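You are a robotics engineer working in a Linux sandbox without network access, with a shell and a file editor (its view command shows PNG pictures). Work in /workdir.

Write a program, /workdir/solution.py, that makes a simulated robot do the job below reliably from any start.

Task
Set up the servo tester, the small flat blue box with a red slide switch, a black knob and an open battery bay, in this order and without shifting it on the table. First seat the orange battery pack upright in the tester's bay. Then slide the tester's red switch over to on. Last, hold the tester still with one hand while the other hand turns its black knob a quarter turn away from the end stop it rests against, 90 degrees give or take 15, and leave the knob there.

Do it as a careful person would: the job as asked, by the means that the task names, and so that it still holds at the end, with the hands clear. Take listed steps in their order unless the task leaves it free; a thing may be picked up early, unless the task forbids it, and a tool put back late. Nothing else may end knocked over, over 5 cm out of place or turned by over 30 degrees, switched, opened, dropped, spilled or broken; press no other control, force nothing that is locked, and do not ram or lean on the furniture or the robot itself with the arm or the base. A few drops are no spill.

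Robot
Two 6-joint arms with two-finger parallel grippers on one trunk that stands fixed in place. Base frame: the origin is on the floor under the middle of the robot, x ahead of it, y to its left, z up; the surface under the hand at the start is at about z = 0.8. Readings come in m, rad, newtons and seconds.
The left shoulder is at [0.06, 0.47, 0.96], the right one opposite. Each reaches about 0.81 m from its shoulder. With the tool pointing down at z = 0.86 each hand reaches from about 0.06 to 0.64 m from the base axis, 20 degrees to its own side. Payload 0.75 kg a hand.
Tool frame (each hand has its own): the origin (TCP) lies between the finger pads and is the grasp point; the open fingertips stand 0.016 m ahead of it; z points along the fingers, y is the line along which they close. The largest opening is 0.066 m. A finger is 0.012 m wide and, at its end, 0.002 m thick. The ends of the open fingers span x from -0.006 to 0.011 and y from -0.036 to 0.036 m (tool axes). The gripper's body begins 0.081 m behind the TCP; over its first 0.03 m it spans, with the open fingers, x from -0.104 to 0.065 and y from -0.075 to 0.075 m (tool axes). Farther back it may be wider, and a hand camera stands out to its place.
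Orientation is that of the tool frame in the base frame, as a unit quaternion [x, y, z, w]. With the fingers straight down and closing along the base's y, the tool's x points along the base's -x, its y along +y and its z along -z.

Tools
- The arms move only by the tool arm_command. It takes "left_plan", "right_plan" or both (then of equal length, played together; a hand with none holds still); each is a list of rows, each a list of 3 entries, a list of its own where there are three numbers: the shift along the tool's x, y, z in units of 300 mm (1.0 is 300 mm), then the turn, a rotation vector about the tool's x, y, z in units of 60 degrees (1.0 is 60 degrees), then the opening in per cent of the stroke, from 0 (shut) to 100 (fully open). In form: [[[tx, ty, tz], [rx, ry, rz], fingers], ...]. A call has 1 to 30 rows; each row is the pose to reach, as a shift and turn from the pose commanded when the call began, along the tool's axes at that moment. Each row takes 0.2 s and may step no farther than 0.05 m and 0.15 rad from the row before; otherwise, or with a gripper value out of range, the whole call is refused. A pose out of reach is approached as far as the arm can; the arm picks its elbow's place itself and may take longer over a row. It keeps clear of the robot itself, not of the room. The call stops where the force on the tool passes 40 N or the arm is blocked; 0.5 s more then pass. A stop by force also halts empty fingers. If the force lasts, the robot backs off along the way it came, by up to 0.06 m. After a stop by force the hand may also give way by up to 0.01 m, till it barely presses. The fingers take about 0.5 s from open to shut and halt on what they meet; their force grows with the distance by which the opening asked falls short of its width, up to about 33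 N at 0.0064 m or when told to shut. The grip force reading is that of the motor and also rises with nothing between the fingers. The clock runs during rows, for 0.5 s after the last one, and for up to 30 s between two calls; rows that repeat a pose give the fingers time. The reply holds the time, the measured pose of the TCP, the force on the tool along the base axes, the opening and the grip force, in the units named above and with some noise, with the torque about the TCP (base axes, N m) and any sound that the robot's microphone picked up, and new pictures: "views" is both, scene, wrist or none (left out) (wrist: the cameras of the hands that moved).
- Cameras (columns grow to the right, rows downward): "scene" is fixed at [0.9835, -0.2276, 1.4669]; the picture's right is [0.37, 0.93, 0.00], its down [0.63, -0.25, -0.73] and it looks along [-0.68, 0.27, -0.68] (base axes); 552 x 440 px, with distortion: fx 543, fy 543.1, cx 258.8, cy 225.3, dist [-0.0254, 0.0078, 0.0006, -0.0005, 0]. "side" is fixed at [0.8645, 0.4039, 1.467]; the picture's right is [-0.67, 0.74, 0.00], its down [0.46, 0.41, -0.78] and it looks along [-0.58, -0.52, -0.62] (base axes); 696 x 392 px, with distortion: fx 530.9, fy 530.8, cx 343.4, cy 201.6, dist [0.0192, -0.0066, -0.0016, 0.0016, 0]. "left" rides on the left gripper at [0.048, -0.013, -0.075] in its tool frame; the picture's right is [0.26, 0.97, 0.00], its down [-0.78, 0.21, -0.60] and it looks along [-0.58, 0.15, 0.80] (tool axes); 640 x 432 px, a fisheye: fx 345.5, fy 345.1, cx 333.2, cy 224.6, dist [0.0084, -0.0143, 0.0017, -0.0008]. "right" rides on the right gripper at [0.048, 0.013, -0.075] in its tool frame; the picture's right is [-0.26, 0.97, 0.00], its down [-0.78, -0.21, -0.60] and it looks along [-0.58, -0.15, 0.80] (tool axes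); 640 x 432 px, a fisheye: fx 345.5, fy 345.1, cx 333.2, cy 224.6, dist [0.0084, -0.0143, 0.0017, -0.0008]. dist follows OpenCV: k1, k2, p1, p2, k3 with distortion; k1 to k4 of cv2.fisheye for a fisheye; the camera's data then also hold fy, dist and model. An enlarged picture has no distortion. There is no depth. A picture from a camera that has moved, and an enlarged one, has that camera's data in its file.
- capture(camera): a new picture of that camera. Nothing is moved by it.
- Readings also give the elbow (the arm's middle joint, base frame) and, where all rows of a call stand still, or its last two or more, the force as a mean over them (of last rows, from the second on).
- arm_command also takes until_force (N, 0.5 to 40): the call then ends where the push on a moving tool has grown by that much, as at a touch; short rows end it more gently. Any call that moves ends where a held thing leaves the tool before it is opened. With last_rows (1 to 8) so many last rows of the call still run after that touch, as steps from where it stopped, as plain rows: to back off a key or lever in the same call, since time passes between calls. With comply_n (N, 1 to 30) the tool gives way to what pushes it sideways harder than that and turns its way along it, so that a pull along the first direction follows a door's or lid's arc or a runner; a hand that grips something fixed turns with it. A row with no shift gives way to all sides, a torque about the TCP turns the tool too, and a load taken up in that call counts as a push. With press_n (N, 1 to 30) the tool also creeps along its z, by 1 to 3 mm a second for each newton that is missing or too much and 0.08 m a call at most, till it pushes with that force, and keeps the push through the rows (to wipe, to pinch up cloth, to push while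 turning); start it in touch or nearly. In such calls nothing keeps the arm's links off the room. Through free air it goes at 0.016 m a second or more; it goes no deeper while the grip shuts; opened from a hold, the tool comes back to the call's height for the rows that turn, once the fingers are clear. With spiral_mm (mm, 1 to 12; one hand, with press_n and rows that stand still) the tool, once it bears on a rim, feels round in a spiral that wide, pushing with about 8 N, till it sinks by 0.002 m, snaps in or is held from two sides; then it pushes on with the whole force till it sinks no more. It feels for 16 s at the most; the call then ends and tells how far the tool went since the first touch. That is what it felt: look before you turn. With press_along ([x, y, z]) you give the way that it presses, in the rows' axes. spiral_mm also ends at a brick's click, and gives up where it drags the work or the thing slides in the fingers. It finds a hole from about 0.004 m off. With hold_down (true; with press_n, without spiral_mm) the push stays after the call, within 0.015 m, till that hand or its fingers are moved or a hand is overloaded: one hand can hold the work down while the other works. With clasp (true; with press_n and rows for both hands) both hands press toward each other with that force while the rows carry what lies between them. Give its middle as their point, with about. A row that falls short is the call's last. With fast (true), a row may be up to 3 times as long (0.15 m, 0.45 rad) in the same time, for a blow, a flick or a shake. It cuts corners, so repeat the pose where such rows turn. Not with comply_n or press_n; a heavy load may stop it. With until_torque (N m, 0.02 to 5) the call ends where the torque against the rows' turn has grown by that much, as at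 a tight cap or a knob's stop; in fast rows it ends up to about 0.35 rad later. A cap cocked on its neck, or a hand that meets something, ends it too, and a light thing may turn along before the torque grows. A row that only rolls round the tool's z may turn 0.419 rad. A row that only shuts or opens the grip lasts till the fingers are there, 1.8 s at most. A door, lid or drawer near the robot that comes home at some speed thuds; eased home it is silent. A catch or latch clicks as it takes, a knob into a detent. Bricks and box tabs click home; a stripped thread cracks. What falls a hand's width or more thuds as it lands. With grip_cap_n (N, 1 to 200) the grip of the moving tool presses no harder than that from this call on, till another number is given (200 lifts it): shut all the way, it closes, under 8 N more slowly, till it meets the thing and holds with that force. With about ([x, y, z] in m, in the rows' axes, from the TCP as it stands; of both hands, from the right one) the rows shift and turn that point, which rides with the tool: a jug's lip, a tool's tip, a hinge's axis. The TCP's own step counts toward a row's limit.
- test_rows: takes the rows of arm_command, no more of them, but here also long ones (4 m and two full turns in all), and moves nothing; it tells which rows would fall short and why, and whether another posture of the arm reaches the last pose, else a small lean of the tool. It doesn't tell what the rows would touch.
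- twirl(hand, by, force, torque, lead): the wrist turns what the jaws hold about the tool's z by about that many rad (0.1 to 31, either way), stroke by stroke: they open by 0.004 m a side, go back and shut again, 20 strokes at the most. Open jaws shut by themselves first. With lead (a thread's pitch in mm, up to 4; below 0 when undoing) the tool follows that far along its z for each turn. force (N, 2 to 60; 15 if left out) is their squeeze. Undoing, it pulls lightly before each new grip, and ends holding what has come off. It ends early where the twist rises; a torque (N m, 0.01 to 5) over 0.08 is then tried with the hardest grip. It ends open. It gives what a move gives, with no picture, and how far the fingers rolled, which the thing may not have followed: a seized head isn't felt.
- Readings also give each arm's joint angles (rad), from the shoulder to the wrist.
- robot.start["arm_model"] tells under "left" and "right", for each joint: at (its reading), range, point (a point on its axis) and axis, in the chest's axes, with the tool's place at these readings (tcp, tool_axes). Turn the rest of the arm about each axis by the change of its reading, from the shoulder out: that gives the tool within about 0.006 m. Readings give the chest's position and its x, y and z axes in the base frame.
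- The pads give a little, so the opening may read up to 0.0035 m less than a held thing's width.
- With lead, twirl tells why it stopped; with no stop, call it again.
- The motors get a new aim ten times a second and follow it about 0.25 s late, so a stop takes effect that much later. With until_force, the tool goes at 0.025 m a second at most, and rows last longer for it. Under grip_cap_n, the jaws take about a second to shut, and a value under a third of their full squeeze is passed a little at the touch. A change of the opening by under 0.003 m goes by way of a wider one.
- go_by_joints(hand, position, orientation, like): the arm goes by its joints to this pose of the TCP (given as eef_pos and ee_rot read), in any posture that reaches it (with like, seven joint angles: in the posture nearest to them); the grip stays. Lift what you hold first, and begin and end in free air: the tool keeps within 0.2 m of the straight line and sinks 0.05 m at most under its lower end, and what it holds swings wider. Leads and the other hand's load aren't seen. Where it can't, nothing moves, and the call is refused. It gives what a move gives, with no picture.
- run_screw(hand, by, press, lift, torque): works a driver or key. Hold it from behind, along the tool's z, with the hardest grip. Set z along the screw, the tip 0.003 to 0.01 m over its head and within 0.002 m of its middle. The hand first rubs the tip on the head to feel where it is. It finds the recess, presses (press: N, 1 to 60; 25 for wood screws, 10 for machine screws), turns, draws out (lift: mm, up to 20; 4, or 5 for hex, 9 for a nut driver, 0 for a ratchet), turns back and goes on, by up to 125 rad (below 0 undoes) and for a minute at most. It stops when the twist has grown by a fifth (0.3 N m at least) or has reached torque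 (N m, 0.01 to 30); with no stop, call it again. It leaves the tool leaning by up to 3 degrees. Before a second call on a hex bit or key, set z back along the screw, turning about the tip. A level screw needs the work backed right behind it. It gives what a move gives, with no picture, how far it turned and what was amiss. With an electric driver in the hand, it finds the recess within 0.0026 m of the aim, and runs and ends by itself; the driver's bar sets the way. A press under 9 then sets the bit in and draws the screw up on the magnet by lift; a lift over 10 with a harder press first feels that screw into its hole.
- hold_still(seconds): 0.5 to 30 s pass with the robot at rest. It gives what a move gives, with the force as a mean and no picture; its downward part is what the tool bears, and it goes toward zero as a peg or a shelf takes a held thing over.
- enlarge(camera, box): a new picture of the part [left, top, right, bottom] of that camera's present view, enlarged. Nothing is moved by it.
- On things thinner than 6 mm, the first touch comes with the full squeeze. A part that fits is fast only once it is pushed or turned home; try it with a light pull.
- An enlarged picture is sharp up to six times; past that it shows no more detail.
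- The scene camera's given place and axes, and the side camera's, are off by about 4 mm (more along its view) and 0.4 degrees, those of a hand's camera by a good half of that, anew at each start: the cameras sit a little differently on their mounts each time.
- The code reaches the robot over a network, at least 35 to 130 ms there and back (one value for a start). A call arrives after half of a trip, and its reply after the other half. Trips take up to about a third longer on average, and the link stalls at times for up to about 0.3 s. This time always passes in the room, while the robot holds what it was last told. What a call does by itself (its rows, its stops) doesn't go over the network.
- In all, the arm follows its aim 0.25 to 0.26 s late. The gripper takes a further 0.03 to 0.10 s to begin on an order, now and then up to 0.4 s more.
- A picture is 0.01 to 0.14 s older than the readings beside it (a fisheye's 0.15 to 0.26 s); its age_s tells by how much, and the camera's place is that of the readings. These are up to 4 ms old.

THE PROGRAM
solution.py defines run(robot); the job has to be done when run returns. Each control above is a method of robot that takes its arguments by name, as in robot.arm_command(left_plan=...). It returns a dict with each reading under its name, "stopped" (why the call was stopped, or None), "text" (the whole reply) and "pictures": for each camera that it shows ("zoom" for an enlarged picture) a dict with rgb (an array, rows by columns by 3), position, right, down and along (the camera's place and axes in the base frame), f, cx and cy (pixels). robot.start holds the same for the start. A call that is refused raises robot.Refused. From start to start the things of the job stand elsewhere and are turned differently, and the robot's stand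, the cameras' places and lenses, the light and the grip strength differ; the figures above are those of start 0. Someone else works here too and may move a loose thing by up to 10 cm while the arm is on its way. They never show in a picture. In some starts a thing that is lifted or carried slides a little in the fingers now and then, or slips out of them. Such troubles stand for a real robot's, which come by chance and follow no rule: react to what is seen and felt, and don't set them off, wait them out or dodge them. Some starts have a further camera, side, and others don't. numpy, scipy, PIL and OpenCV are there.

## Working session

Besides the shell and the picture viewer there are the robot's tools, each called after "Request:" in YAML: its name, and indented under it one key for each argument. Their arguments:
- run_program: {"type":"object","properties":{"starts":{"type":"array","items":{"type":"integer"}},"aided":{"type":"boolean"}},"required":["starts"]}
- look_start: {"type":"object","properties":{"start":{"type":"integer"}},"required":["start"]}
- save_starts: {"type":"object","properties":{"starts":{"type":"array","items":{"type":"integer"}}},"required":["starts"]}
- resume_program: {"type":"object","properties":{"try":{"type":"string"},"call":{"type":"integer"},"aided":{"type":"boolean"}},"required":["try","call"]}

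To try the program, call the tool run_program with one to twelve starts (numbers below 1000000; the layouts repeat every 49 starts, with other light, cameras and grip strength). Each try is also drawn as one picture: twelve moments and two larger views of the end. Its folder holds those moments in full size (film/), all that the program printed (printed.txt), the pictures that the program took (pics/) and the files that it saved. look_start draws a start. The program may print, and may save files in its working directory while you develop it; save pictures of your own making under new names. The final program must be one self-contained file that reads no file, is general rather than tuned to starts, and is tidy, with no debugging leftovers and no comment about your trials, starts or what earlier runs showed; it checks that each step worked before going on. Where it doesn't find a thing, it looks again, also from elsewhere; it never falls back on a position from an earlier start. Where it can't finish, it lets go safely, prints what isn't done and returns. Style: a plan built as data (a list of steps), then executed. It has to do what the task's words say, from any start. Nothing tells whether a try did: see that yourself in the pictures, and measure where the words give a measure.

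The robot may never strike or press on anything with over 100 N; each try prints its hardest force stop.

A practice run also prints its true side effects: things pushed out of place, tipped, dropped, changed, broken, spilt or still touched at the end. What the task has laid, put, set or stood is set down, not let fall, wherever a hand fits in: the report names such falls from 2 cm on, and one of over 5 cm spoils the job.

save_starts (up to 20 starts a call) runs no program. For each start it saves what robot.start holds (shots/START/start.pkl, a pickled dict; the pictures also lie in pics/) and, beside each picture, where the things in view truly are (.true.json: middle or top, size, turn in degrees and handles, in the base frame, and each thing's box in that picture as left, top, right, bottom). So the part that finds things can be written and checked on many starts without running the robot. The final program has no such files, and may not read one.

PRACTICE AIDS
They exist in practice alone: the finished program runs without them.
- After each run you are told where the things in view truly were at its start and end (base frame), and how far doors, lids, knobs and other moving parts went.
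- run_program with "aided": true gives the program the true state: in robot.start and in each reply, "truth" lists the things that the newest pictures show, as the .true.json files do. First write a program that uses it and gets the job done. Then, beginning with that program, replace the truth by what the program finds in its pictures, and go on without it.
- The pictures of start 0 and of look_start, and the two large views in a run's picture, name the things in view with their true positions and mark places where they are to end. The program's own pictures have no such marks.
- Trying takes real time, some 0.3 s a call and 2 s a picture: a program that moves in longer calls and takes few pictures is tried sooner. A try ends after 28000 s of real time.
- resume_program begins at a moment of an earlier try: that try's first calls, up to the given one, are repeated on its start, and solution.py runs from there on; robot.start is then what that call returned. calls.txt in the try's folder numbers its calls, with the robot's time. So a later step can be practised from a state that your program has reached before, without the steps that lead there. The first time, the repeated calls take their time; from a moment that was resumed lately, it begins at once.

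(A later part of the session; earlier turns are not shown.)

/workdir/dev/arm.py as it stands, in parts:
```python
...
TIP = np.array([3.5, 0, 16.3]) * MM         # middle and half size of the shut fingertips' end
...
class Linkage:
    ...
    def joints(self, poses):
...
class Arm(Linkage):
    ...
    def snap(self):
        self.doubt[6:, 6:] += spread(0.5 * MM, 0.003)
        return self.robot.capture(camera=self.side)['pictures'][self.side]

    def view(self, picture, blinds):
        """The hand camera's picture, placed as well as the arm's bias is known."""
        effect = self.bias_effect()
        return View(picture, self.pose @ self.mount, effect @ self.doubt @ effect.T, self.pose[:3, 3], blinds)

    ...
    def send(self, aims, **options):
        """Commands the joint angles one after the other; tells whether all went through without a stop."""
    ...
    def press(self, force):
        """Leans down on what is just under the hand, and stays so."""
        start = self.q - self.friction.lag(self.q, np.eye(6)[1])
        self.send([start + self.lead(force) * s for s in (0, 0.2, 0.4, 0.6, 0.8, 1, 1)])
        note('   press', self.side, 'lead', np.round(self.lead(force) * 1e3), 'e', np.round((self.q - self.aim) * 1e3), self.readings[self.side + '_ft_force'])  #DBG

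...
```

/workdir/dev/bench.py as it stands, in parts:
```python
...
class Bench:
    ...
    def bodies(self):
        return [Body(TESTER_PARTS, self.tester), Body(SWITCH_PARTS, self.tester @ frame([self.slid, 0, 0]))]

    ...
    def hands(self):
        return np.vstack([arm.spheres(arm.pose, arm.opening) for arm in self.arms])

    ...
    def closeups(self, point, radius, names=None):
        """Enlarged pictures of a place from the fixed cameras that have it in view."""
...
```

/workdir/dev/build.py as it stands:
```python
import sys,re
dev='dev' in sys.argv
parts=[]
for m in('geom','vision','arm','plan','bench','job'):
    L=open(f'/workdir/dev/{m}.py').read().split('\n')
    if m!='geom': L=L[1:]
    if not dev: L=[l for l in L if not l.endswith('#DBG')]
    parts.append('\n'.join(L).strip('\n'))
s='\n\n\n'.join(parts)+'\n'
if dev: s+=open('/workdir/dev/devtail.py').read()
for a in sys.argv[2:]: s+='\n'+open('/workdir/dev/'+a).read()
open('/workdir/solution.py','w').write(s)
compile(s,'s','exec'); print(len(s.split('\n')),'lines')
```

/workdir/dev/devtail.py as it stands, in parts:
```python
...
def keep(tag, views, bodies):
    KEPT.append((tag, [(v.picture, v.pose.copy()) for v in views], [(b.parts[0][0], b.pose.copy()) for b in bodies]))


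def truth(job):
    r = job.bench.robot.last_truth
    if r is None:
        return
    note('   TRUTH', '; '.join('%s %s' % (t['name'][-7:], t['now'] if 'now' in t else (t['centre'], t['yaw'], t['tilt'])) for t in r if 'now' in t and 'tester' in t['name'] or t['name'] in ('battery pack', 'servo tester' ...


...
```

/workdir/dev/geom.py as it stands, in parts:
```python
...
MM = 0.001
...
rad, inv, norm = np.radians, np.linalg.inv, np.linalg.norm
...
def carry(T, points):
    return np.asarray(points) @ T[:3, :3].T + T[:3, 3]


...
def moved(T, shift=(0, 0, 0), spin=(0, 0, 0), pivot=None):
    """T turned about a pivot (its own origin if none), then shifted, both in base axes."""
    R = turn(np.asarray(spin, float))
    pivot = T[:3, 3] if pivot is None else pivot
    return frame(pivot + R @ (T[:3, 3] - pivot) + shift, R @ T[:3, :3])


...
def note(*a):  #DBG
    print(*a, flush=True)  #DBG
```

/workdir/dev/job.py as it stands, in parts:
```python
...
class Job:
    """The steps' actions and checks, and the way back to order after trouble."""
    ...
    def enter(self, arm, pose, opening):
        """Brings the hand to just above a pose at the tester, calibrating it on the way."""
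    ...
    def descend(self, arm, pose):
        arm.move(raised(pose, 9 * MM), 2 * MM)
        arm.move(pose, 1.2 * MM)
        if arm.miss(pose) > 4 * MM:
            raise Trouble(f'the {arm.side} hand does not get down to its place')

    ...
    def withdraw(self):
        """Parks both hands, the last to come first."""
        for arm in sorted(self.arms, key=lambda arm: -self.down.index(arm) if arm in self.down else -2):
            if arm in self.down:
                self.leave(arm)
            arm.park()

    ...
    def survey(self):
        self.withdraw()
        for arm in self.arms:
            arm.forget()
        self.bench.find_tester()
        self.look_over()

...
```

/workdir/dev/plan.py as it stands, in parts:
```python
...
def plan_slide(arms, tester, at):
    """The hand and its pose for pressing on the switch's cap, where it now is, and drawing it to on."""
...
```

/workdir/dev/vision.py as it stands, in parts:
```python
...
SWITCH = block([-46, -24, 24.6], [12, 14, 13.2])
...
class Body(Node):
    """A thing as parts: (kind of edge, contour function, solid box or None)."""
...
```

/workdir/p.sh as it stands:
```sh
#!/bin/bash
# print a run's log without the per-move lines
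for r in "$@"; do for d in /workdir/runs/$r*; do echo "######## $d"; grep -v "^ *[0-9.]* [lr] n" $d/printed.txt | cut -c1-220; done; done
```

View /workdir/runs/010_start1/film.png

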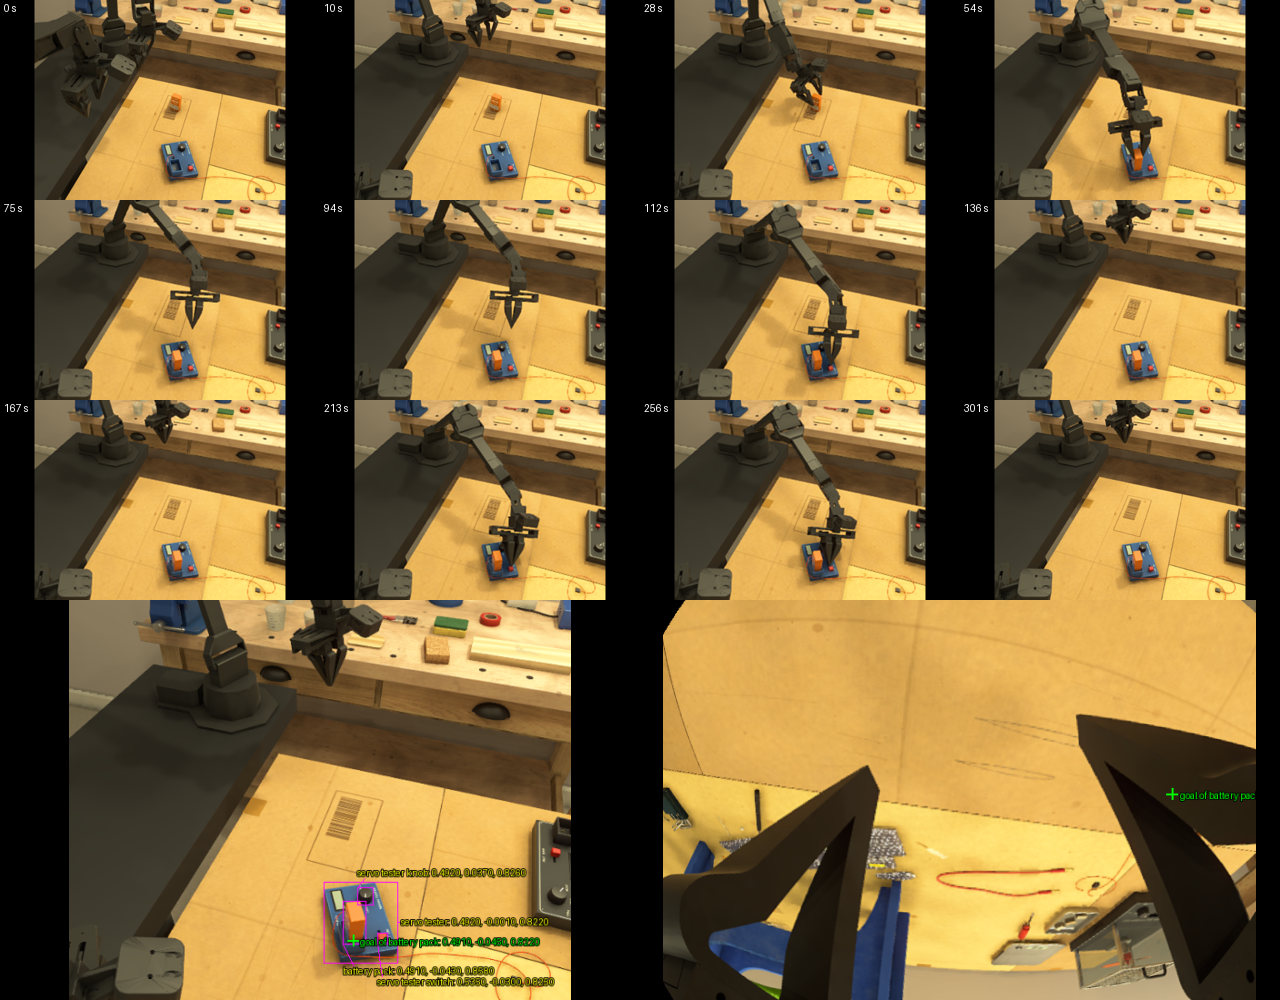

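```bash
cd /workdir/dev; cat > e3.py <<'E'

def plain_run(robot):
    job = Job(robot); job.survey(); bench = job.bench
    arm, pose = plan_slide(job.arms, bench.tester, bench.slid)
    job.enter(arm, pose, 0); job.descend(arm, pose)
    def shot():
        v = bench.closeups(carry(bench.tester, SWITCH.mean(0) + [0.004, 0, 0.005]), 0.03) + [arm.view(arm.snap(), bench.hands())]
        keep('shot', v, bench.bodies() + [Body([('finger', None, None)], arm.pose)]); truth(job)
        note('tip', np.round(carry(inv(bench.tester) @ arm.pose, TIP + [0.0048, 0, 0]) * 1e3, 1))
    shot(); arm.press(6); shot()
    start, aim, way = arm.pose, arm.aim, bench.tester[:3, 0]
    for ahead in (2, 4, 6, 8):
        arm.send([aim + arm.joints(moved(start, way * ahead * MM)) - arm.joints(start)] * 2); shot()
    job.withdraw()
E
python3 build.py dev e3.py; cd ..; ./p.sh 010_start0 010_start2 | grep -v "^sight\|TRUTH"
```

```text
1593 lines
######## /workdir/runs/010_start0
== find the tester and the battery pack
tester in scene 0.70 [592.5 -46.4 800.0 | 0.0 -0.0 14.1]
tester in side 0.71 [591.0 -41.5 800.0 | 0.0 -0.0 14.0]
inspect [[258, 344], [259, 346]] [0.0 0.0 -0.0 | -0.0 -0.0 -0.0]
seated? [[0, 48], [0, 48]] [0.0 -0.0 0.0 | 0.0 -0.0 0.0]
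controls 0.0 [160.4 159.6]
pack in scene 0.48 [491.4 146.9 836.0 | 0.0 0.0 86.1]
== seat the battery pack in the bay
carry cost 2.7 l tilt54 bank -0 bend1.67 lift0.70 > l tilt54 bank -0 bend0.78 lift1.12 width 0.034000000000000016 seat
gripped 0.0329 0.034000000000000016 [1.5 0.9 -0.2 | -0.5 0.2 0.2]
track [[31, 54], [53, 69], [49, 52]] tester [[76, 136], [152, 172], [156, 198]] [-1.1 -1.6 1.4 | -2.3 0.0 -0.9] sd [0.2 0.1 0.2 0.3 0.4 0.8] view [-0.1  0.3 -0.1  0.  -0.  -0.1]
track [[27, 54], [47, 69], [45, 52]] tester [[78, 145], [174, 198], [162, 206]] [-0.1 -0.1 -0.1 | -0.4 0.1 -0.1] sd [0.2 0.1 0.2 0.3 0.4 0.9] view [-0.   0.2 -0.  -0.   0.  -0.1]
off [0.4 -0.3 -0.2 | -0.4 0.3 0.0] [  0.2  -0.6 -36.2]
lowered [-2.7 -0.0 1.2 | -0.1 -0.2 -0.1] [-0.2  0.7 -2.8]
lowered [-2.2 0.2 0.7 | -0.1 -0.1 -0.2] [-0.4  0.7 -2.2]
   press left lead [-0. 25. 15. 11.  7. -0.] e [  1. -16.  -4. -17.  -9.   9.] [0.1, -0.7, 11.9]
pressed [-0.4 0.9 -0.4 | -0.0 0.2 0.0]
inspect [[241, 327], [239, 324]] [-0.0 -0.0 -0.0 | -0.0 -0.0 0.0]
seated? [[44, 48], [45, 48]] [-0.0 0.4 -0.3 | 0.3 -0.2 0.4]
controls 0.0 [160.1 160. ]
== slide the switch to on
slide cost 0.3 r tilt30 bank  0 bend0.99 lift0.96
   press right lead [ 0. 28. 17.  0. 15. -0.] e [  0. -21.  -8.   2. -15.  -5.] [16.8, 12.0, 16.4]
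on cap [-47.0 -24.2 52.5 | -31.6 147.1 8.7] [-46.9 -24.4 52.0 | -31.5 147.1 8.4]
   slide 4.0 [1.2 0.1 0. ] [  3. -29.   5.  -0. -17.   0.] [-14.2, -10.8, 14.0]
   slide 6.5 [3.2 0.2 0. ] [  3. -31.  11.  -2. -22.  -1.] [-14.7, -10.5, 15.2]
   slide 9.0 [6.7 0.2 0.3] [  3. -29.   7.  -1. -22.  -1.] [-14.4, -10.5, 15.2]
   slide 11.5 [9.  0.2 0.1] [  3. -30.   9.  -1. -23.  -2.] [-15.5, -11.7, 13.3]
   TEXT ['heard: click']
   slide 14.0 [11.4 -0.1  0.3] [  2. -31.   9.  -1. -21.  -2.] [-15.2, -10.6, 14.4]
controls 12.0 []
inspect [[240, 327], [241, 324]] [0.0 -0.0 -0.0 | -0.0 -0.0 0.0]
seated? [[44, 48], [45, 48]] [-0.0 0.4 -0.3 | 0.3 -0.2 0.4]
controls 11.9 [160.  159.8]
== turn the knob a quarter turn while holding the tester
turn cost 6.0 r tilt48 bank  0 bend0.47 lift1.33 -30 hold l tilt60 bank  0 bend0.71 lift1.26 [50. 37. 25.]
   press left lead [-0. 43. 25. 14.  5. -0.] e [  1. -31. -16. -26.  -6.  14.] [10.8, -5.5, 15.4]
holding [46.6 47.7 34.3 | 74.5 100.4 -43.3] [46.8 48.5 35.8 | 74.4 100.9 -43.0]
knob gripped 0.0223 [-1.5 0.4 -0.5 | 0.1 0.0 -0.1]
inspect [[151, 204], [141, 202]] [0.4 -0.4 -0.0 | 0.0 0.0 0.6]
controls 11.7 [125.3 124.2]
turned 35.24924391391705 holder [1.2 -0.5 0.9 | 0.4 -0.3 -0.2]
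knob gripped 0.0233 [0.8 0.3 0.8 | -0.0 -0.0 -0.1]
inspect [[151, 205], [141, 203]] [0.4 -0.3 -0.0 | 0.0 -0.0 0.4]
controls 11.6 [94.3 94.2]
turned 65.73449142958387 holder [1.2 -0.6 0.9 | 0.4 -0.3 -0.2]
knob gripped 0.0231 [1.1 0.5 0.4 | 0.1 0.1 0.0]
inspect [[148, 206], [147, 210]] [0.9 -0.9 -0.0 | -0.0 0.0 1.1]
controls 11.7 [68.9 69.7]
turned 90.71051936546337 holder [1.1 -0.9 0.7 | 0.5 -0.3 -0.2]
inspect [[242, 328], [233, 329]] [0.0 0.0 -0.0 | -0.0 -0.0 -0.0]
seated? [[45, 48], [43, 48]] [0.4 -1.0 -0.3 | 0.3 -0.1 -0.1]
controls 11.9 [68.3 68.8]
All steps are done.
calls 113 pictures 40 clock 223.0
######## /workdir/runs/010_start2
== find the tester and the battery pack
tester in scene 0.68 [505.9 -140.1 800.0 | -0.0 0.0 95.4]
tester in side 0.64 [505.4 -138.7 800.0 | -0.0 0.0 95.4]
inspect [[246, 343], [213, 313]] [-0.0 0.0 -0.0 | -0.0 0.0 -0.0]
seated? [[0, 48], [1, 48]] [-0.1 0.6 -0.0 | -0.7 -0.2 -0.6]
controls 0.0 [160.  160.1]
pack in scene 0.68 [393.8 135.7 836.0 | 0.0 -0.0 96.6]
== seat the battery pack in the bay
carry cost 2.4 r tilt48 bank -0 bend0.68 lift1.17 > r tilt48 bank  0 bend1.39 lift0.76 width 0.022000000000000002 seat
gripped 0.0211 0.022000000000000002 [-0.9 -0.5 1.1 | 0.2 -0.1 -0.5]
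track [[41, 53], [41, 67], [5, 16]] tester [[91, 159], [184, 217], [80, 139]] [-0.5 0.4 1.1 | -0.7 -0.1 2.0] sd [0.3 0.2 0.3 0.3 0.4 1. ] view [-0.  -0.1 -0.5  0.2  0.   0.1]
track [[40, 53], [43, 66], [6, 18]] tester [[125, 186], [195, 239], [85, 136]] [-0.3 0.3 -0.3 | 0.3 0.1 -0.2] sd [0.2 0.2 0.3 0.3 0.4 1. ] view [-0.2 -0.2 -0.4 -0.1  0.1 -0. ]
off [-0.5 -0.2 -0.9 | 0.3 0.1 -0.3] [ -0.6   0.  -36.9]
lowered [0.6 0.9 0.1 | 0.1 0.1 -0.0] [0.8 0.5 0.3]
lowered [0.0 -0.3 0.3 | 0.1 0.1 0.1] [-0.4  0.2 -0.1]
   press right lead [ -0.  19.  11. -15.  -6.  -0.] e [ -1. -11.  -4.  11.   6.  -6.] [2.4, -1.0, 13.2]
pressed [0.2 0.6 0.6 | 0.1 -0.2 0.2]
inspect [[230, 326], [150, 239]] [0.0 -0.0 -0.0 | -0.0 0.0 0.0]
seated? [[36, 48], [31, 48]] [0.6 0.7 -0.2 | -0.4 0.3 -0.9]
controls 0.0 [160.  160.3]
== slide the switch to on
slide cost 0.4 r tilt10 bank  6 bend0.93 lift0.96
   press right lead [-0. 25. 14. -1.  5. -0.] e [ -1. -20.  -5.   2.  -6.   2.] [-8.1, -4.9, 12.1]
on cap [-46.8 -27.5 48.5 | 119.3 121.1 -0.8] [-46.5 -27.8 50.7 | 118.8 121.7 -1.1]
   slide 4.0 [ 0.  -0.1 -0. ] [ -7. -24.   1.   3.  -4.  -5.] [-15.0, -10.4, 12.0]
   slide 6.5 [ 2.2 -0.2 -0.3] [ -8. -21.  -3.   4.   1.  -7.] [-16.6, -11.9, 12.7]
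   slide 9.0 [ 5.5 -0.4 -0.2] [ -8. -19.  -8.   7.   4.  -6.] [-17.8, -10.9, 12.8]
   slide 11.5 [ 8.5 -0.1 -0.2] [ -7. -18. -10.   8.   6.  -8.] [-15.2, -10.7, 12.6]
   TEXT ['heard: click']
   slide 14.0 [10.6 -0.1  0. ] [ -7. -21.  -5.   5.   2.  -3.] [-14.4, -10.4, 12.4]
   slide 16.5 [11.8 -0.4 -0.1] [ -9. -20.  -6.   4.   4.  -5.] [-17.3, -12.8, 12.6]
controls 11.9 [158.6]
inspect [[232, 326], [152, 239]] [0.0 0.0 -0.0 | -0.0 0.0 -0.0]
seated? [[35, 48], [31, 48]] [0.6 0.7 -0.2 | -0.4 0.3 -0.9]
controls 11.9 [159.8 159.9]
== turn the knob a quarter turn while holding the tester
turn cost 3.8 r tilt 8 bank  0 bend0.57 lift1.16 -45 hold l tilt60 bank 34 bend0.95 lift1.15 [56. 37. 25.]
   press left lead [ -0.  39.  23. -19.  -7.  -0.] e [  0. -28. -16.  19.   7.   4.] [4.3, -8.5, 16.2]
holding [60.3 49.0 33.4 | 124.0 22.6 -46.0] [60.1 49.3 35.8 | 124.1 23.5 -46.2]
knob gripped 0.0226 [0.1 0.6 0.2 | 0.0 -0.1 -0.1]
inspect [[109, 145], [144, 226]] [0.1 0.5 0.0 | 0.0 0.0 -0.2]
controls 12.0 [114.9 113.5 113.1]
turned 46.58935534726036 holder [2.0 -1.3 1.0 | 0.0 -0.3 1.0]
knob gripped 0.0222 [-0.9 0.5 0.0 | -0.1 -0.0 -0.1]
inspect [[113, 149], [148, 234]] [0.1 -0.1 -0.0 | 0.0 0.0 0.1]
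controls 11.9 [71.1 71.2 71.4]
turned 88.85185155821456 holder [2.1 -1.2 0.9 | 0.0 -0.3 1.0]
inspect [[230, 326], [149, 240]] [-0.0 -0.0 -0.0 | -0.0 0.0 0.0]
seated? [[37, 48], [32, 48]] [0.6 0.8 -0.2 | -0.3 0.3 -0.8]
controls 12.0 [70.8 70.3]
All steps are done.
calls 102 pictures 37 clock 189.3
```

Request:
run_program:
  starts: [1]
  aided: true

```text
start 1: the program ran to its end; ended at 44 s after 45 calls; force stops 0; side effects: none; picture: runs/011_start1/film.png
truly, at the start (base frame, m): battery pack middle [0.42, 0.229, 0.836], turned 168.0 degrees; servo tester bay top [0.489, -0.044, 0.822], turned 119.0 degrees; servo tester switch middle [0.533, -0.029, 0.825], slid to 0.0 (shut 0.0, open 0.012); servo tester middle [0.49, 0.0, 0.822], turned 119.0 degrees; servo tester knob middle [0.489, 0.038, 0.826], turned to -70.0 degrees (shut -70.0, open 70.0); extension lead plug middle [0.474, -0.009, 0.825], turned 119.0 degrees
truly, at the end (base frame, m): battery pack middle [0.42, 0.229, 0.836], turned 168.0 degrees; servo tester bay top [0.489, -0.044, 0.822], turned 119.0 degrees; servo tester switch middle [0.533, -0.029, 0.825], slid to 0.0 (shut 0.0, open 0.012); servo tester middle [0.49, 0.0, 0.822], turned 119.0 degrees; servo tester knob middle [0.489, 0.038, 0.826], turned to -70.0 degrees (shut -70.0, open 70.0); extension lead plug middle [0.474, -0.009, 0.825], turned 119.0 degrees
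truly, parts that move: servo tester switch slides from 0 (shut) to 12 (open) mm: 0 at the start, 0 to 0.2 on the way, 0 at the end; servo tester knob turns from -70 (shut) to 70 (open) degrees: -70 at the start, -70 to -70 on the way, -70 at the end; servo tester bay contact slides from 0 (shut) to 2 (open) mm: -0 at the start, -0 to -0 on the way, -0 at the end; throttle knob turns from -60 (shut) to 60 (open) degrees: -60 at the start, -60 to -60 on the way, -60 at the end; thrust stand arming switch slides from 0 (shut) to 12 (open) mm: 0 at the start, 0 to 0 on the way, 0 at the end
n scene 0.73 [487.0 2.4 800.0 | 0.0 -0.0 119.2]
tester in side 0.87 [493.3 0.2 800.0 | 0.0 0.0 119.1]
inspect [[286, 366], [311, 342]] [0.0 0.0 0.0 | 0.0 -0.0 -0.0]
seated? [[0, 48], [0, 48]] [0.0 0.0 0.0 | 0.0 -0.0 0.0]
controls 0.0 [159.9 160. ]
pack in scene 0.60 [419.5 230.1 836.0 | 0.0 0.0 -8.7]
slide cost 0.9 l tilt48 bank  0 bend0.80 lift1.13
    16.2 l n20 way -++--+ miss [-1 -6 11  4 -4 -5] mm [-1.9  1.2 -1. ] terms [[2, 1], [27, 23], [10, 7], [3, 3], [-4, 3], [4, 2]]
sight left ['0.66', '0.66'] [ 1.1  2.5  7.1 -1.4  1.3  3.6] surprise 4 sd [1.4 1.5 1.3] pack [-0.0 -0.0 -0.0 | 0.0 -0.0 0.0]
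    19.9 l n12 way -+-++- miss [-2  6 -4  2  4 -5] mm [-1.2 -0.7 -3.1] terms [[1, 1], [29, 22], [8, 6], [5, 2], [-1, 2], [0, 2]]
sight left ['0.52', '0.52'] [ 0.7  0.5 -1.4 -0.3  0.2 -0.1] surprise 1 sd [0.3 0.5 0.3] pack [0.0 0.0 -0.0 | -0.0 -0.0 -0.0]
    22.0 l n 4 way -++--+ miss [-1  4 -3  3  6 -1] mm [-1.3 -0.3 -2.3] terms [[1, 1], [30, 22], [7, 7], [7, 3], [2, 3], [0, 2]]
    24.0 l n 4 way +++--+ miss [-1 -4 -4  3  5 -6] mm [-0.1 -1.   4.2] terms [[1, 1], [29, 22], [6, 7], [8, 3], [4, 4], [-3, 2]]
    26.0 l n 4 way +++--+ miss [-1 -4  6 -4 -4  6] mm [-0.7 -0.1  0.4] terms [[1, 1], [29, 22], [7, 7], [6, 3], [3, 4], [0, 2]]
   TRUTH ry pack ([0.42, 0.229, 0.836], 168.0, 0);  switch 0.0;  tester ([0.49, 0.0, 0.822], 119.0, 0); er knob -70.0
tip [-45.8 -23.4  34.1]
   press left lead [-0. 30. 18. 13.  8. -0.] e [  1. -19.  -8. -12.  -6.   2.] [-4.0, 3.8, 12.3]
   TRUTH ry pack ([0.42, 0.229, 0.836], 168.0, 0);  switch 0.0001;  tester ([0.49, 0.0, 0.822], 119.0, 0); er knob -70.0
tip [-45.3 -22.5  31.8]
   TRUTH ry pack ([0.42, 0.229, 0.836], 168.0, 0);  switch 0.0001;  tester ([0.49, 0.0, 0.822], 119.0, 0); er knob -70.0
tip [-45.1 -22.4  31.8]
   TRUTH ry pack ([0.42, 0.229, 0.836], 168.0, 0);  switch 0.0001;  tester ([0.49, 0.0, 0.822], 119.0, 0); er knob -70.0
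tip [-42.9 -21.1  31.8]
   TRUTH ry pack ([0.42, 0.229, 0.836], 168.0, 0);  switch 0.0002;  tester ([0.49, 0.0, 0.822], 119.0, 0); er knob -70.0
tip [-41.3 -20.7  31.8]
   TRUTH ry pack ([0.42, 0.229, 0.836], 168.0, 0);  switch -0.0;  tester ([0.49, 0.0, 0.822], 119.0, 0); er knob -70.0
tip [-37.9 -20.6  29. ]
    38.3 l n18 way +-+-++ miss [ -1 -15   3  -1   0  -2] mm [-0.8 -0.6  7.9] terms [[1, 1], [23, 19], [9, 7], [6, 3], [3, 4], [-2, 2]]
    43.9 l n19 way +-+++- miss [ 6  2 -5 -6 -2  9] mm [1.8 0.1 0.9] terms [[2, 1], [23, 19], [6, 7], [1, 3], [1, 4], [5, 2]]
calls 45 pictures 28 clock 43.9
```

```bash
cd /workdir; ls dev; wc -l dev/*.py
```

```text
a1.py
a2.py
a3.py
a4.py
a5.py
a6.py
a7.py
a8.py
arm.py
base.py
bench.py
build.py
dbg.py
devtail.py
e1.py
e2.py
e3.py
geom.py
j1.py
job.py
plan.py
t2.py
t3.py
t_plan.py
t_spot.py
t_survey.py
t_vant.py
v1.py
vision.py
    14 dev/a1.py
    30 dev/a2.py
    25 dev/a3.py
    13 dev/a4.py
    61 dev/a5.py
    41 dev/a6.py
    24 dev/a7.py
    14 dev/a8.py
   332 dev/arm.py
   100 dev/base.py
   188 dev/bench.py
    13 dev/build.py
    24 dev/dbg.py
    52 dev/devtail.py
    35 dev/e1.py
    24 dev/e2.py
    14 dev/e3.py
    85 dev/geom.py
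    13 dev/j1.py
   267 dev/job.py
   210 dev/plan.py
    19 dev/t2.py
    22 dev/t3.py
    12 dev/t_plan.py
    15 dev/t_spot.py
    11 dev/t_survey.py
    28 dev/t_vant.py
    15 dev/v1.py
   438 dev/vision.py
  2139 total
```

```bash
cd /workdir/dev; cat geom.py arm.py
```

```text
import itertools
from collections import namedtuple

import cv2
import numpy as np
from scipy.linalg import block_diag
from scipy.spatial.distance import cdist
from scipy.spatial.transform import Rotation

MM = 0.001
TABLE = 0.8
UP = np.array([0.0, 0.0, 1.0])
rad, inv, norm = np.radians, np.linalg.inv, np.linalg.norm


# ------------------------------------------------------------------ geometry

def frame(p=(0, 0, 0), R=None):
    T = np.eye(4)
    T[:3, 3] = p
    if R is not None:
        T[:3, :3] = R
    return T


def turn(v):
    return Rotation.from_rotvec(v).as_matrix()


def rotvec(R):
    return Rotation.from_matrix(R).as_rotvec()


def carry(T, points):
    return np.asarray(points) @ T[:3, :3].T + T[:3, 3]


def unit(v):
    return v / np.maximum(norm(v, axis=-1, keepdims=True), 1e-12)


def wrap(angle):
    return (angle + np.pi) % (2 * np.pi) - np.pi


def heading(v):
    return np.arctan2(v[1], v[0])


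def flat(x, y, yaw, z=TABLE):
    return frame([x, y, z], turn(UP * yaw))


def moved(T, shift=(0, 0, 0), spin=(0, 0, 0), pivot=None):
    """T turned about a pivot (its own origin if none), then shifted, both in base axes."""
    R = turn(np.asarray(spin, float))
    pivot = T[:3, 3] if pivot is None else pivot
    return frame(pivot + R @ (T[:3, 3] - pivot) + shift, R @ T[:3, :3])


def blend(A, B, t):
    return moved(A, t * (B[:3, 3] - A[:3, 3]), t * rotvec(B[:3, :3] @ A[:3, :3].T))


def gap(A, B):
    return norm(A[:3, 3] - B[:3, 3]), norm(rotvec(A[:3, :3].T @ B[:3, :3]))


def lean(azimuth, tilt):
    """Tool axes with the fingers tilted from straight down toward an azimuth."""
    return turn(UP * azimuth) @ turn([0, np.pi - tilt, 0])


def block(centre, size):
    """Low and high corner, in metres, of a box given in millimetres."""
    return (np.array(centre) + np.outer([-0.5, 0.5], size)) * MM


def corners(box):
    return np.array(list(itertools.product(*box.T)))



def note(*a):  #DBG
    print(*a, flush=True)  #DBG
from vision import *
# ------------------------------------------------------------------ one arm

STROKE = 66 * MM
PAD = np.array([3.5, 0, 10]) * MM           # middle of the finger pads, in the tool frame
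TIP = np.array([3.5, 0, 16.3]) * MM         # middle and half size of the shut fingertips' end
TIP_HALF = np.array([4.8, 2.9, 0]) * MM
SAFE_HEIGHT = TABLE + 0.125                 # above this a hand, with or without the battery, clears everything
ELBOW_CRANK = np.arctan(0.2)                # the upper arm's line lies this far off the joints' zero
JOINT_STIFFNESS = np.array([136, 136, 136, 40, 40, 40])


class Trouble(Exception):
    """A step cannot go on as it was planned."""


def hand_shape(side, opening):
    """The gripper as spheres in the tool frame, from the fingertips back: rows of x, y, z and radius."""
    rows = []
    for z in (14.4, 9, 3, -5, -15, -28, -44, -64):
        back = 16.3 - z
        half = min(1.45 + 0.205 * back, 15)
        xs = np.linspace(max(-1.3 - 0.356 * back, -25) + half, 8.3 + 0.21 * back - half, 2 + (z > 5))
        rows += [(x, sign * (opening / 2 / MM + half), z, 1.2 * half) for x in xs for sign in (-1, 1)]
    rows += [(x, y, -96, 16.5) for x in (-14, 14) for y in np.linspace(-64, 64, 7)]
    rows += [(0, 0, z, 32) for z in (-130, -165, -200)]
    rows += [(-50, 0, -128, 20), (-90, 0, -120, 31), (54, 14.5 if side == 'right' else -14.5, -83, 15)]
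    return np.array(rows) * MM


def placed(poses, shape):
    return shape[:, :3] @ np.swapaxes(poses[..., :3, :3], -1, -2) + poses[..., None, :3, 3]


def raised(poses, height):
    return frame(UP * height) @ poses


def clearance(poses, shape, obstacles):
    """Least distance of the shape, at each pose, from the obstacles: pairs of a pose and a box."""
    result = np.full(poses.shape[:-2], np.inf)
    for pose, box in obstacles:
        beyond = np.abs(placed(inv(pose) @ poses, shape) - box.mean(0)) - (box[1] - box[0]) / 2
        distance = np.sqrt((np.maximum(beyond, 0) ** 2) @ np.ones(3))
        result = np.minimum(result, (distance - shape[:, 3]).min(-1))
    return result


def line(start, goal, step=25 * MM):
    """Poses along a straight move, closer together toward its ends."""
    distance, angle = gap(start, goal)
    count = int(1.5 * max(distance / step, angle / 0.11) + min(distance / (5 * MM), 2)) + 2
    return [blend(start, goal, s) for s in (1 - np.cos(np.linspace(0, np.pi, count + 1)[1:])) / 2]


class Linkage:
    """Kinematics in six angles: waist, shoulder, elbow bend, forearm roll, wrist pitch, wrist roll.

    The bias holds an offset for each angle, a shift of the whole arm and a turn of the tool."""

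    def __init__(self, start, side):
        model = start['arm_model'][side]
        points = np.array(model['point'])
        self.side = side
        self.shoulder = points[1] + np.round(start['chest position'], 3)
        self.upper, self.fore = norm(points[3] - points[1]), norm(points[5] - points[3])
        self.hand = norm(model['tcp'] - points[5])
        self.bias = np.zeros(12)

    def wrist(self, poses):
        return poses[..., :3, 3] - self.hand * self.flange(poses)[..., 2] - self.shoulder - self.bias[6:9]

    def flange(self, poses):
        return poses[..., :3, :3] @ turn(-self.bias[9:])

    def joints(self, poses):
        w = self.wrist(poses)
        d, out = norm(w, axis=-1), unit(w * [1, 1, 0])
        bend = np.arccos(np.clip((d * d - self.upper ** 2 - self.fore ** 2) / (2 * self.upper * self.fore), -1, 1))
        lift = np.arccos(w[..., 2] / d) - np.arcsin(np.clip(self.fore * np.sin(bend) / d, -1, 1))
        c, s = np.cos(lift + bend)[..., None], np.sin(lift + bend)[..., None]
        M = np.stack([c * out - s * UP, np.cross(UP, out), s * out + c * UP], -2) @ self.flange(poses)
        return np.stack([np.arctan2(w[..., 1], w[..., 0]), lift, bend, np.arctan2(M[..., 1, 2], M[..., 0, 2]),
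                         np.arccos(np.clip(M[..., 2, 2], -1, 1)), np.arctan2(M[..., 2, 1], -M[..., 2, 0])],
                        -1) - self.bias[:6]

    def forward(self, q):
        q = q + self.bias[:6]
        upper = turn(UP * q[0]) @ turn([0, q[1], 0])
        fore = upper @ turn([0, q[2], 0])
        R = fore @ Rotation.from_euler('ZYZ', q[3:]).as_matrix()
        reach = self.upper * upper[:, 2] + self.fore * fore[:, 2] + self.hand * R[:, 2]
        return frame(self.shoulder + self.bias[6:9] + reach, R @ turn(self.bias[9:]))

    def jacobian(self, q):
        T = self.forward(q)
        nudged = [self.forward(q + step) for step in np.eye(6) * 1e-5]
        return np.array([np.r_[U[:3, 3] - T[:3, 3], rotvec(U[:3, :3] @ T[:3, :3].T)] for U in nudged]).T / 1e-5

    def outward(self, point):
        return heading(point - self.shoulder)

    def strain(self, poses):
        """How awkward each pose is for the arm; infinite near a joint's end or a straight joint."""
        _, lift, bend, roll, pitch, spin = np.moveaxis(self.joints(poses), -1, 0)
        tilt = np.arccos(np.clip(-poses[..., 2, 2], -1, 1))
        fine = (lift < 1.36) & (bend > 0.4) & (bend < 2.6) & (np.abs(roll) < 1.7)
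        fine &= (pitch > 0.3) & (pitch < 2.05) & (np.abs(spin) < 2.75)
        cost = (tilt ** 2 + 8 * np.maximum(0.9 - bend, 0) ** 2 + 40 * np.maximum(lift - 1.25, 0) ** 2
                + 6 * np.maximum(0.6 - pitch, 0) ** 2 + 0.03 * spin ** 2)
        return np.where(fine, cost, np.inf)

    def drawn_in(self, pose):
        """The pose, drawn toward the shoulder as far as it takes to keep the elbow well bent."""
        w = self.wrist(pose)
        excess = norm(w[:2]) - np.sqrt((0.93 * (self.upper + self.fore)) ** 2 - w[2] ** 2)
        return moved(pose, -max(excess, 0) * unit(w * [1, 1, 0]))

    def vantage(self, pose):
        """Where the hand's camera overlooks what the fingers touch at the pose."""
        return self.drawn_in(moved(pose, UP * 30 * MM - pose[:3, 2] * [120, 120, 60] * MM))

    def aloft(self, pose):
        shape = hand_shape(self.side, STROKE)
        lack = SAFE_HEIGHT - (placed(pose, shape)[:, 2] - shape[:, 3]).min()
        return self.drawn_in(raised(pose, lack)) if lack > 0 else pose

    def route(self, start, goal):
        """Poses that lead up from the start, across by the joints and down to the goal."""
        first, last = self.aloft(start), self.aloft(goal)
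        a, b = self.joints(first), self.joints(last)
        distance, angle = gap(first, last)
        count = int(1.25 * max(distance / 0.04, angle / 0.12, np.abs(b - a).max() / 0.14)) + 2
        s = np.linspace(0, 1, count + 1)[1:]
        across = [self.aloft(self.forward(a + k * (b - a))) for k in s - 0.1 * np.sin(2 * np.pi * s)]
        return line(start, first) * (first is not start) + across + line(last, goal) * (last is not goal)

    @property
    def home(self):
        place = np.array([0.33, 0.76 * self.shoulder[1], 1.02])
        return frame(place, lean(self.outward(place), rad(10)))

    def spheres(self, poses, opening):
        """Hand and forearm at each pose, as rows of x, y, z and radius in the base frame."""
        shape, q = hand_shape(self.side, opening), self.joints(poses)
        wrist = self.shoulder + self.wrist(poses)
        slope = (q[..., 1] + q[..., 2])[..., None]
        back = -np.sin(slope) * unit(self.wrist(poses) * [1, 1, 0]) - np.cos(slope) * UP
        forearm = wrist[..., None, :] + back[..., None, :] * np.array([[0.05], [0.1], [0.15]])
        centres = np.concatenate([placed(poses, shape), forearm], -2)
        radii = np.broadcast_to(np.r_[shape[:, 3], [35 * MM] * 3], centres.shape[:-1])
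        return np.concatenate([centres, radii[..., None]], -1)


class Friction:
    """How far each joint rests from its command: a sag, less a drag in the direction of its last move."""

    def __init__(self, linkage):
        self.linkage = linkage
        self.terms = np.array([[0, 27, 6, 0, 1, 0], [2, 20, 7, 2.5, 3, 2.5]]).T * 1e-3
        self.doubt = np.array([np.diag([sag, drag]) ** 2 for sag, drag in
                               zip([1, 3, 3, 2, 2, 2], [1, 3, 2, 1.5, 1.5, 1.5])]) * 1e-6

    def weights(self, q, way):
        load = np.ones(6)
        load[1] = norm((self.linkage.forward(q)[:3, 3] - self.linkage.shoulder)[:2]) / 0.5
        return np.c_[load, -way * load]

    def lag(self, q, way=np.zeros(6)):
        return (self.terms * self.weights(q, way)).sum(1)

    def learn(self, q, way, miss, travel):
        """Kalman update from a free move's miss; the sag is the less certain, the more the posture changed."""
        self.doubt[:, 0, 0] += (np.array([1, 2, 3, 6, 5, 6]) * 1e-3 * min(0.15 + 2 * travel, 1)) ** 2
        h = self.weights(q, way) * np.abs(way)[:, None]
        pull = np.einsum('jab,jb->ja', self.doubt, h)
        gain = pull / ((pull * h).sum(1) + 2.5e-3 ** 2)[:, None]
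        self.terms += gain * np.clip(miss, -0.015, 0.015)[:, None]
        self.doubt -= gain[:, :, None] * pull[:, None]


class Arm(Linkage):
    """Moves one arm precisely: it learns the joints' friction from the readings and their bias from its camera."""

    def __init__(self, robot, side, readings):
        super().__init__(robot.start, side)
        self.robot, self.readings = robot, readings
        self.plain = Linkage(robot.start, side)
        self.forget()
        self.friction = Friction(self.plain)
        self.aim, self.grip = None, STROKE
        picture = robot.start['pictures'][side]
        view = View(picture, camera_pose(picture), spread(3 * MM, rad(0.15)))
        fit([view], [Body([('finger', finger_outline(self.opening), None)], self.read)], 10 * MM)
        self.mount = inv(self.read) @ view.pose

    @property
    def read(self):
        return frame(self.readings[self.side + '_eef_pos'],
                     Rotation.from_quat(self.readings[self.side + '_ee_rot']).as_matrix())

    @property
    def q(self):
        """The joints' readings, refined by the finer reading of the tool's place."""
        mirror = 1 if self.side == 'right' else -1
        q = np.delete(self.readings[self.side + '_joint angles'], 2) * [mirror, 1, 1, mirror, 1, mirror]
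        q[1:3] += ELBOW_CRANK, -ELBOW_CRANK
        return q + np.linalg.pinv(self.plain.jacobian(q)[:3]) @ (self.read - self.plain.forward(q))[:3, 3]

    @property
    def pose(self):
        return self.forward(self.q)

    @property
    def slack(self):
        """The command under which the arm stays where it is and presses on nothing."""
        return self.q - self.friction.lag(self.q)

    @property
    def opening(self):
        return self.readings[self.side + '_opening']

    def forget(self):
        self.bias = np.zeros(12)
        self.doubt = np.diag(np.repeat([0.012, 0.03, 9 * MM, 0.004], [2, 4, 3, 3]) ** 2)

    def bias_effect(self):
        return np.c_[self.jacobian(self.q), block_diag(np.eye(3), self.pose[:3, :3])]

    def snap(self):
        self.doubt[6:, 6:] += spread(0.5 * MM, 0.003)
        return self.robot.capture(camera=self.side)['pictures'][self.side]

    def view(self, picture, blinds):
        """The hand camera's picture, placed as well as the arm's bias is known."""
        effect = self.bias_effect()
        return View(picture, self.pose @ self.mount, effect @ self.doubt @ effect.T, self.pose[:3, 3], blinds)

    def learn(self, view):
        """Kalman update of the bias from a fitted view of this hand's camera."""
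        gain = self.doubt @ self.bias_effect().T @ inv(view.prior_doubt)
        self.bias += gain @ view.drift()
        self.doubt += gain @ (view.doubt - view.prior_doubt) @ gain.T
        self.bias[6:9] += (view.pose @ inv(self.mount) - self.pose)[:3, 3]

    def take_aim(self):
        """Makes the commanded pose a known one, near where the arm stands."""
        self.aim = self.slack
        pose = self.plain.forward(self.aim)
        self.readings.update(self.robot.go_by_joints(
            hand=self.side, position=pose[:3, 3].tolist(),
            orientation=Rotation.from_matrix(pose[:3, :3]).as_quat().tolist()))

    def send(self, aims, **options):
        """Commands the joint angles one after the other; tells whether all went through without a stop."""
        rows, at = [], self.aim
        for aim in aims:
            distance, angle = gap(self.plain.forward(at), self.plain.forward(aim))
            count = int(max(distance / 0.046, angle / 0.138, np.abs(aim - at).max() / 0.2)) + 1
            rows += [at + (aim - at) * (k + 1) / count for k in range(count)]
            at = aim
        for batch in np.array_split(rows, (len(rows) + 29) // 30):
            steps = [inv(self.plain.forward(self.aim)) @ self.plain.forward(aim) for aim in batch]
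            plan = [[(D[:3, 3] / 0.3).tolist(), (rotvec(D[:3, :3]) / rad(60)).tolist(), 100 * self.grip / STROKE]
                    for D in steps]
            reply = self.robot.arm_command(**{self.side + '_plan': plan}, **options)
            self.readings.update(reply)
            if reply['stopped'] or 'reach' in reply['text']: note('   !!', self.side, reply['stopped'], [l for l in reply['text'].split('\n') if 'reach' in l])  #DBG
            self.aim = self.q if reply['stopped'] else batch[-1]
            if reply['stopped']:
                return False
        return True

    def follow(self, poses, free=True):
        """Runs through the poses with each joint led by its friction, then eases the lead so that nothing creeps.

        What a move through free air misses by teaches the friction."""
        lag, start = self.friction.lag, self.q
        aims, at, way = [], start, np.zeros(6)
        for q in self.joints(np.array(poses)):
            before, way = way, np.where(np.abs(q - at) > 4e-4, np.sign(q - at), way)
            if np.abs(lag(at, way) - lag(at, before)).max() > 5e-3:
                aims.append(at - lag(at, way))
            aims.append(q - lag(q, way))
            at = q
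        done = self.send(aims + aims[-1:] * 2 + [at - lag(at)])
        if done and free:
            self.friction.learn(at, way, self.q - at, norm(at - start))
        note('   %5.1f %s n%2d way %s miss %s mm %s terms %s' % (self.readings['clock'], self.side[0], len(aims), ''.join('-0+'[int(w) + 1] for w in way), np.round((self.q - at) * 1e3).astype(int), np.round((self.pose - poses[-1])[:3, 3] * 1e3, 1), np.round(self.friction.terms * 1e3).astype(int).tolist()))  #DBG
        return done

    def move(self, goal, within=1.0, tries=4):
        """Goes straight to the goal and corrects until the fingertips are within so many metres of it."""
        for _ in range(tries):
            if self.follow(line(self.pose, goal)) and self.miss(goal) < within:
                break

    def miss(self, goal):
        """The fingertips' distance from the goal, of which height counts half."""
        return norm((carry(self.pose, TIP) - carry(goal, TIP)) * [1, 1, 0.5])

    def travel(self, goal, go_on=lambda: True):
        """Goes to the goal over the top of everything, as long as the function says to go on."""
        if self.aim is None:
            self.take_aim()
        for _ in range(4):
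            if self.follow(self.route(self.pose, goal)) and self.miss(goal) < 15 * MM or not go_on():
                return
            self.take_aim()
        raise Trouble(f'the {self.side} hand does not get where it should')

    def park(self):
        if self.miss(self.home) > 30 * MM:
            self.travel(self.home)

    def set_grip(self, opening, force=200):
        self.grip = min(opening, STROKE)
        self.send([self.aim] * 2, grip_cap_n=force)

    def lead(self, force):
        """How far each joint's command must run ahead for the hand to press down with the force."""
        return self.jacobian(self.q)[2] * -force / JOINT_STIFFNESS

    def press(self, force):
        """Leans down on what is just under the hand, and stays so."""
        start = self.q - self.friction.lag(self.q, np.eye(6)[1])
        self.send([start + self.lead(force) * s for s in (0, 0.2, 0.4, 0.6, 0.8, 1, 1)])
        note('   press', self.side, 'lead', np.round(self.lead(force) * 1e3), 'e', np.round((self.q - self.aim) * 1e3), self.readings[self.side + '_ft_force'])  #DBG

    def ease(self):
        """Takes off whatever the arm presses with."""
        self.send([self.slack])
```

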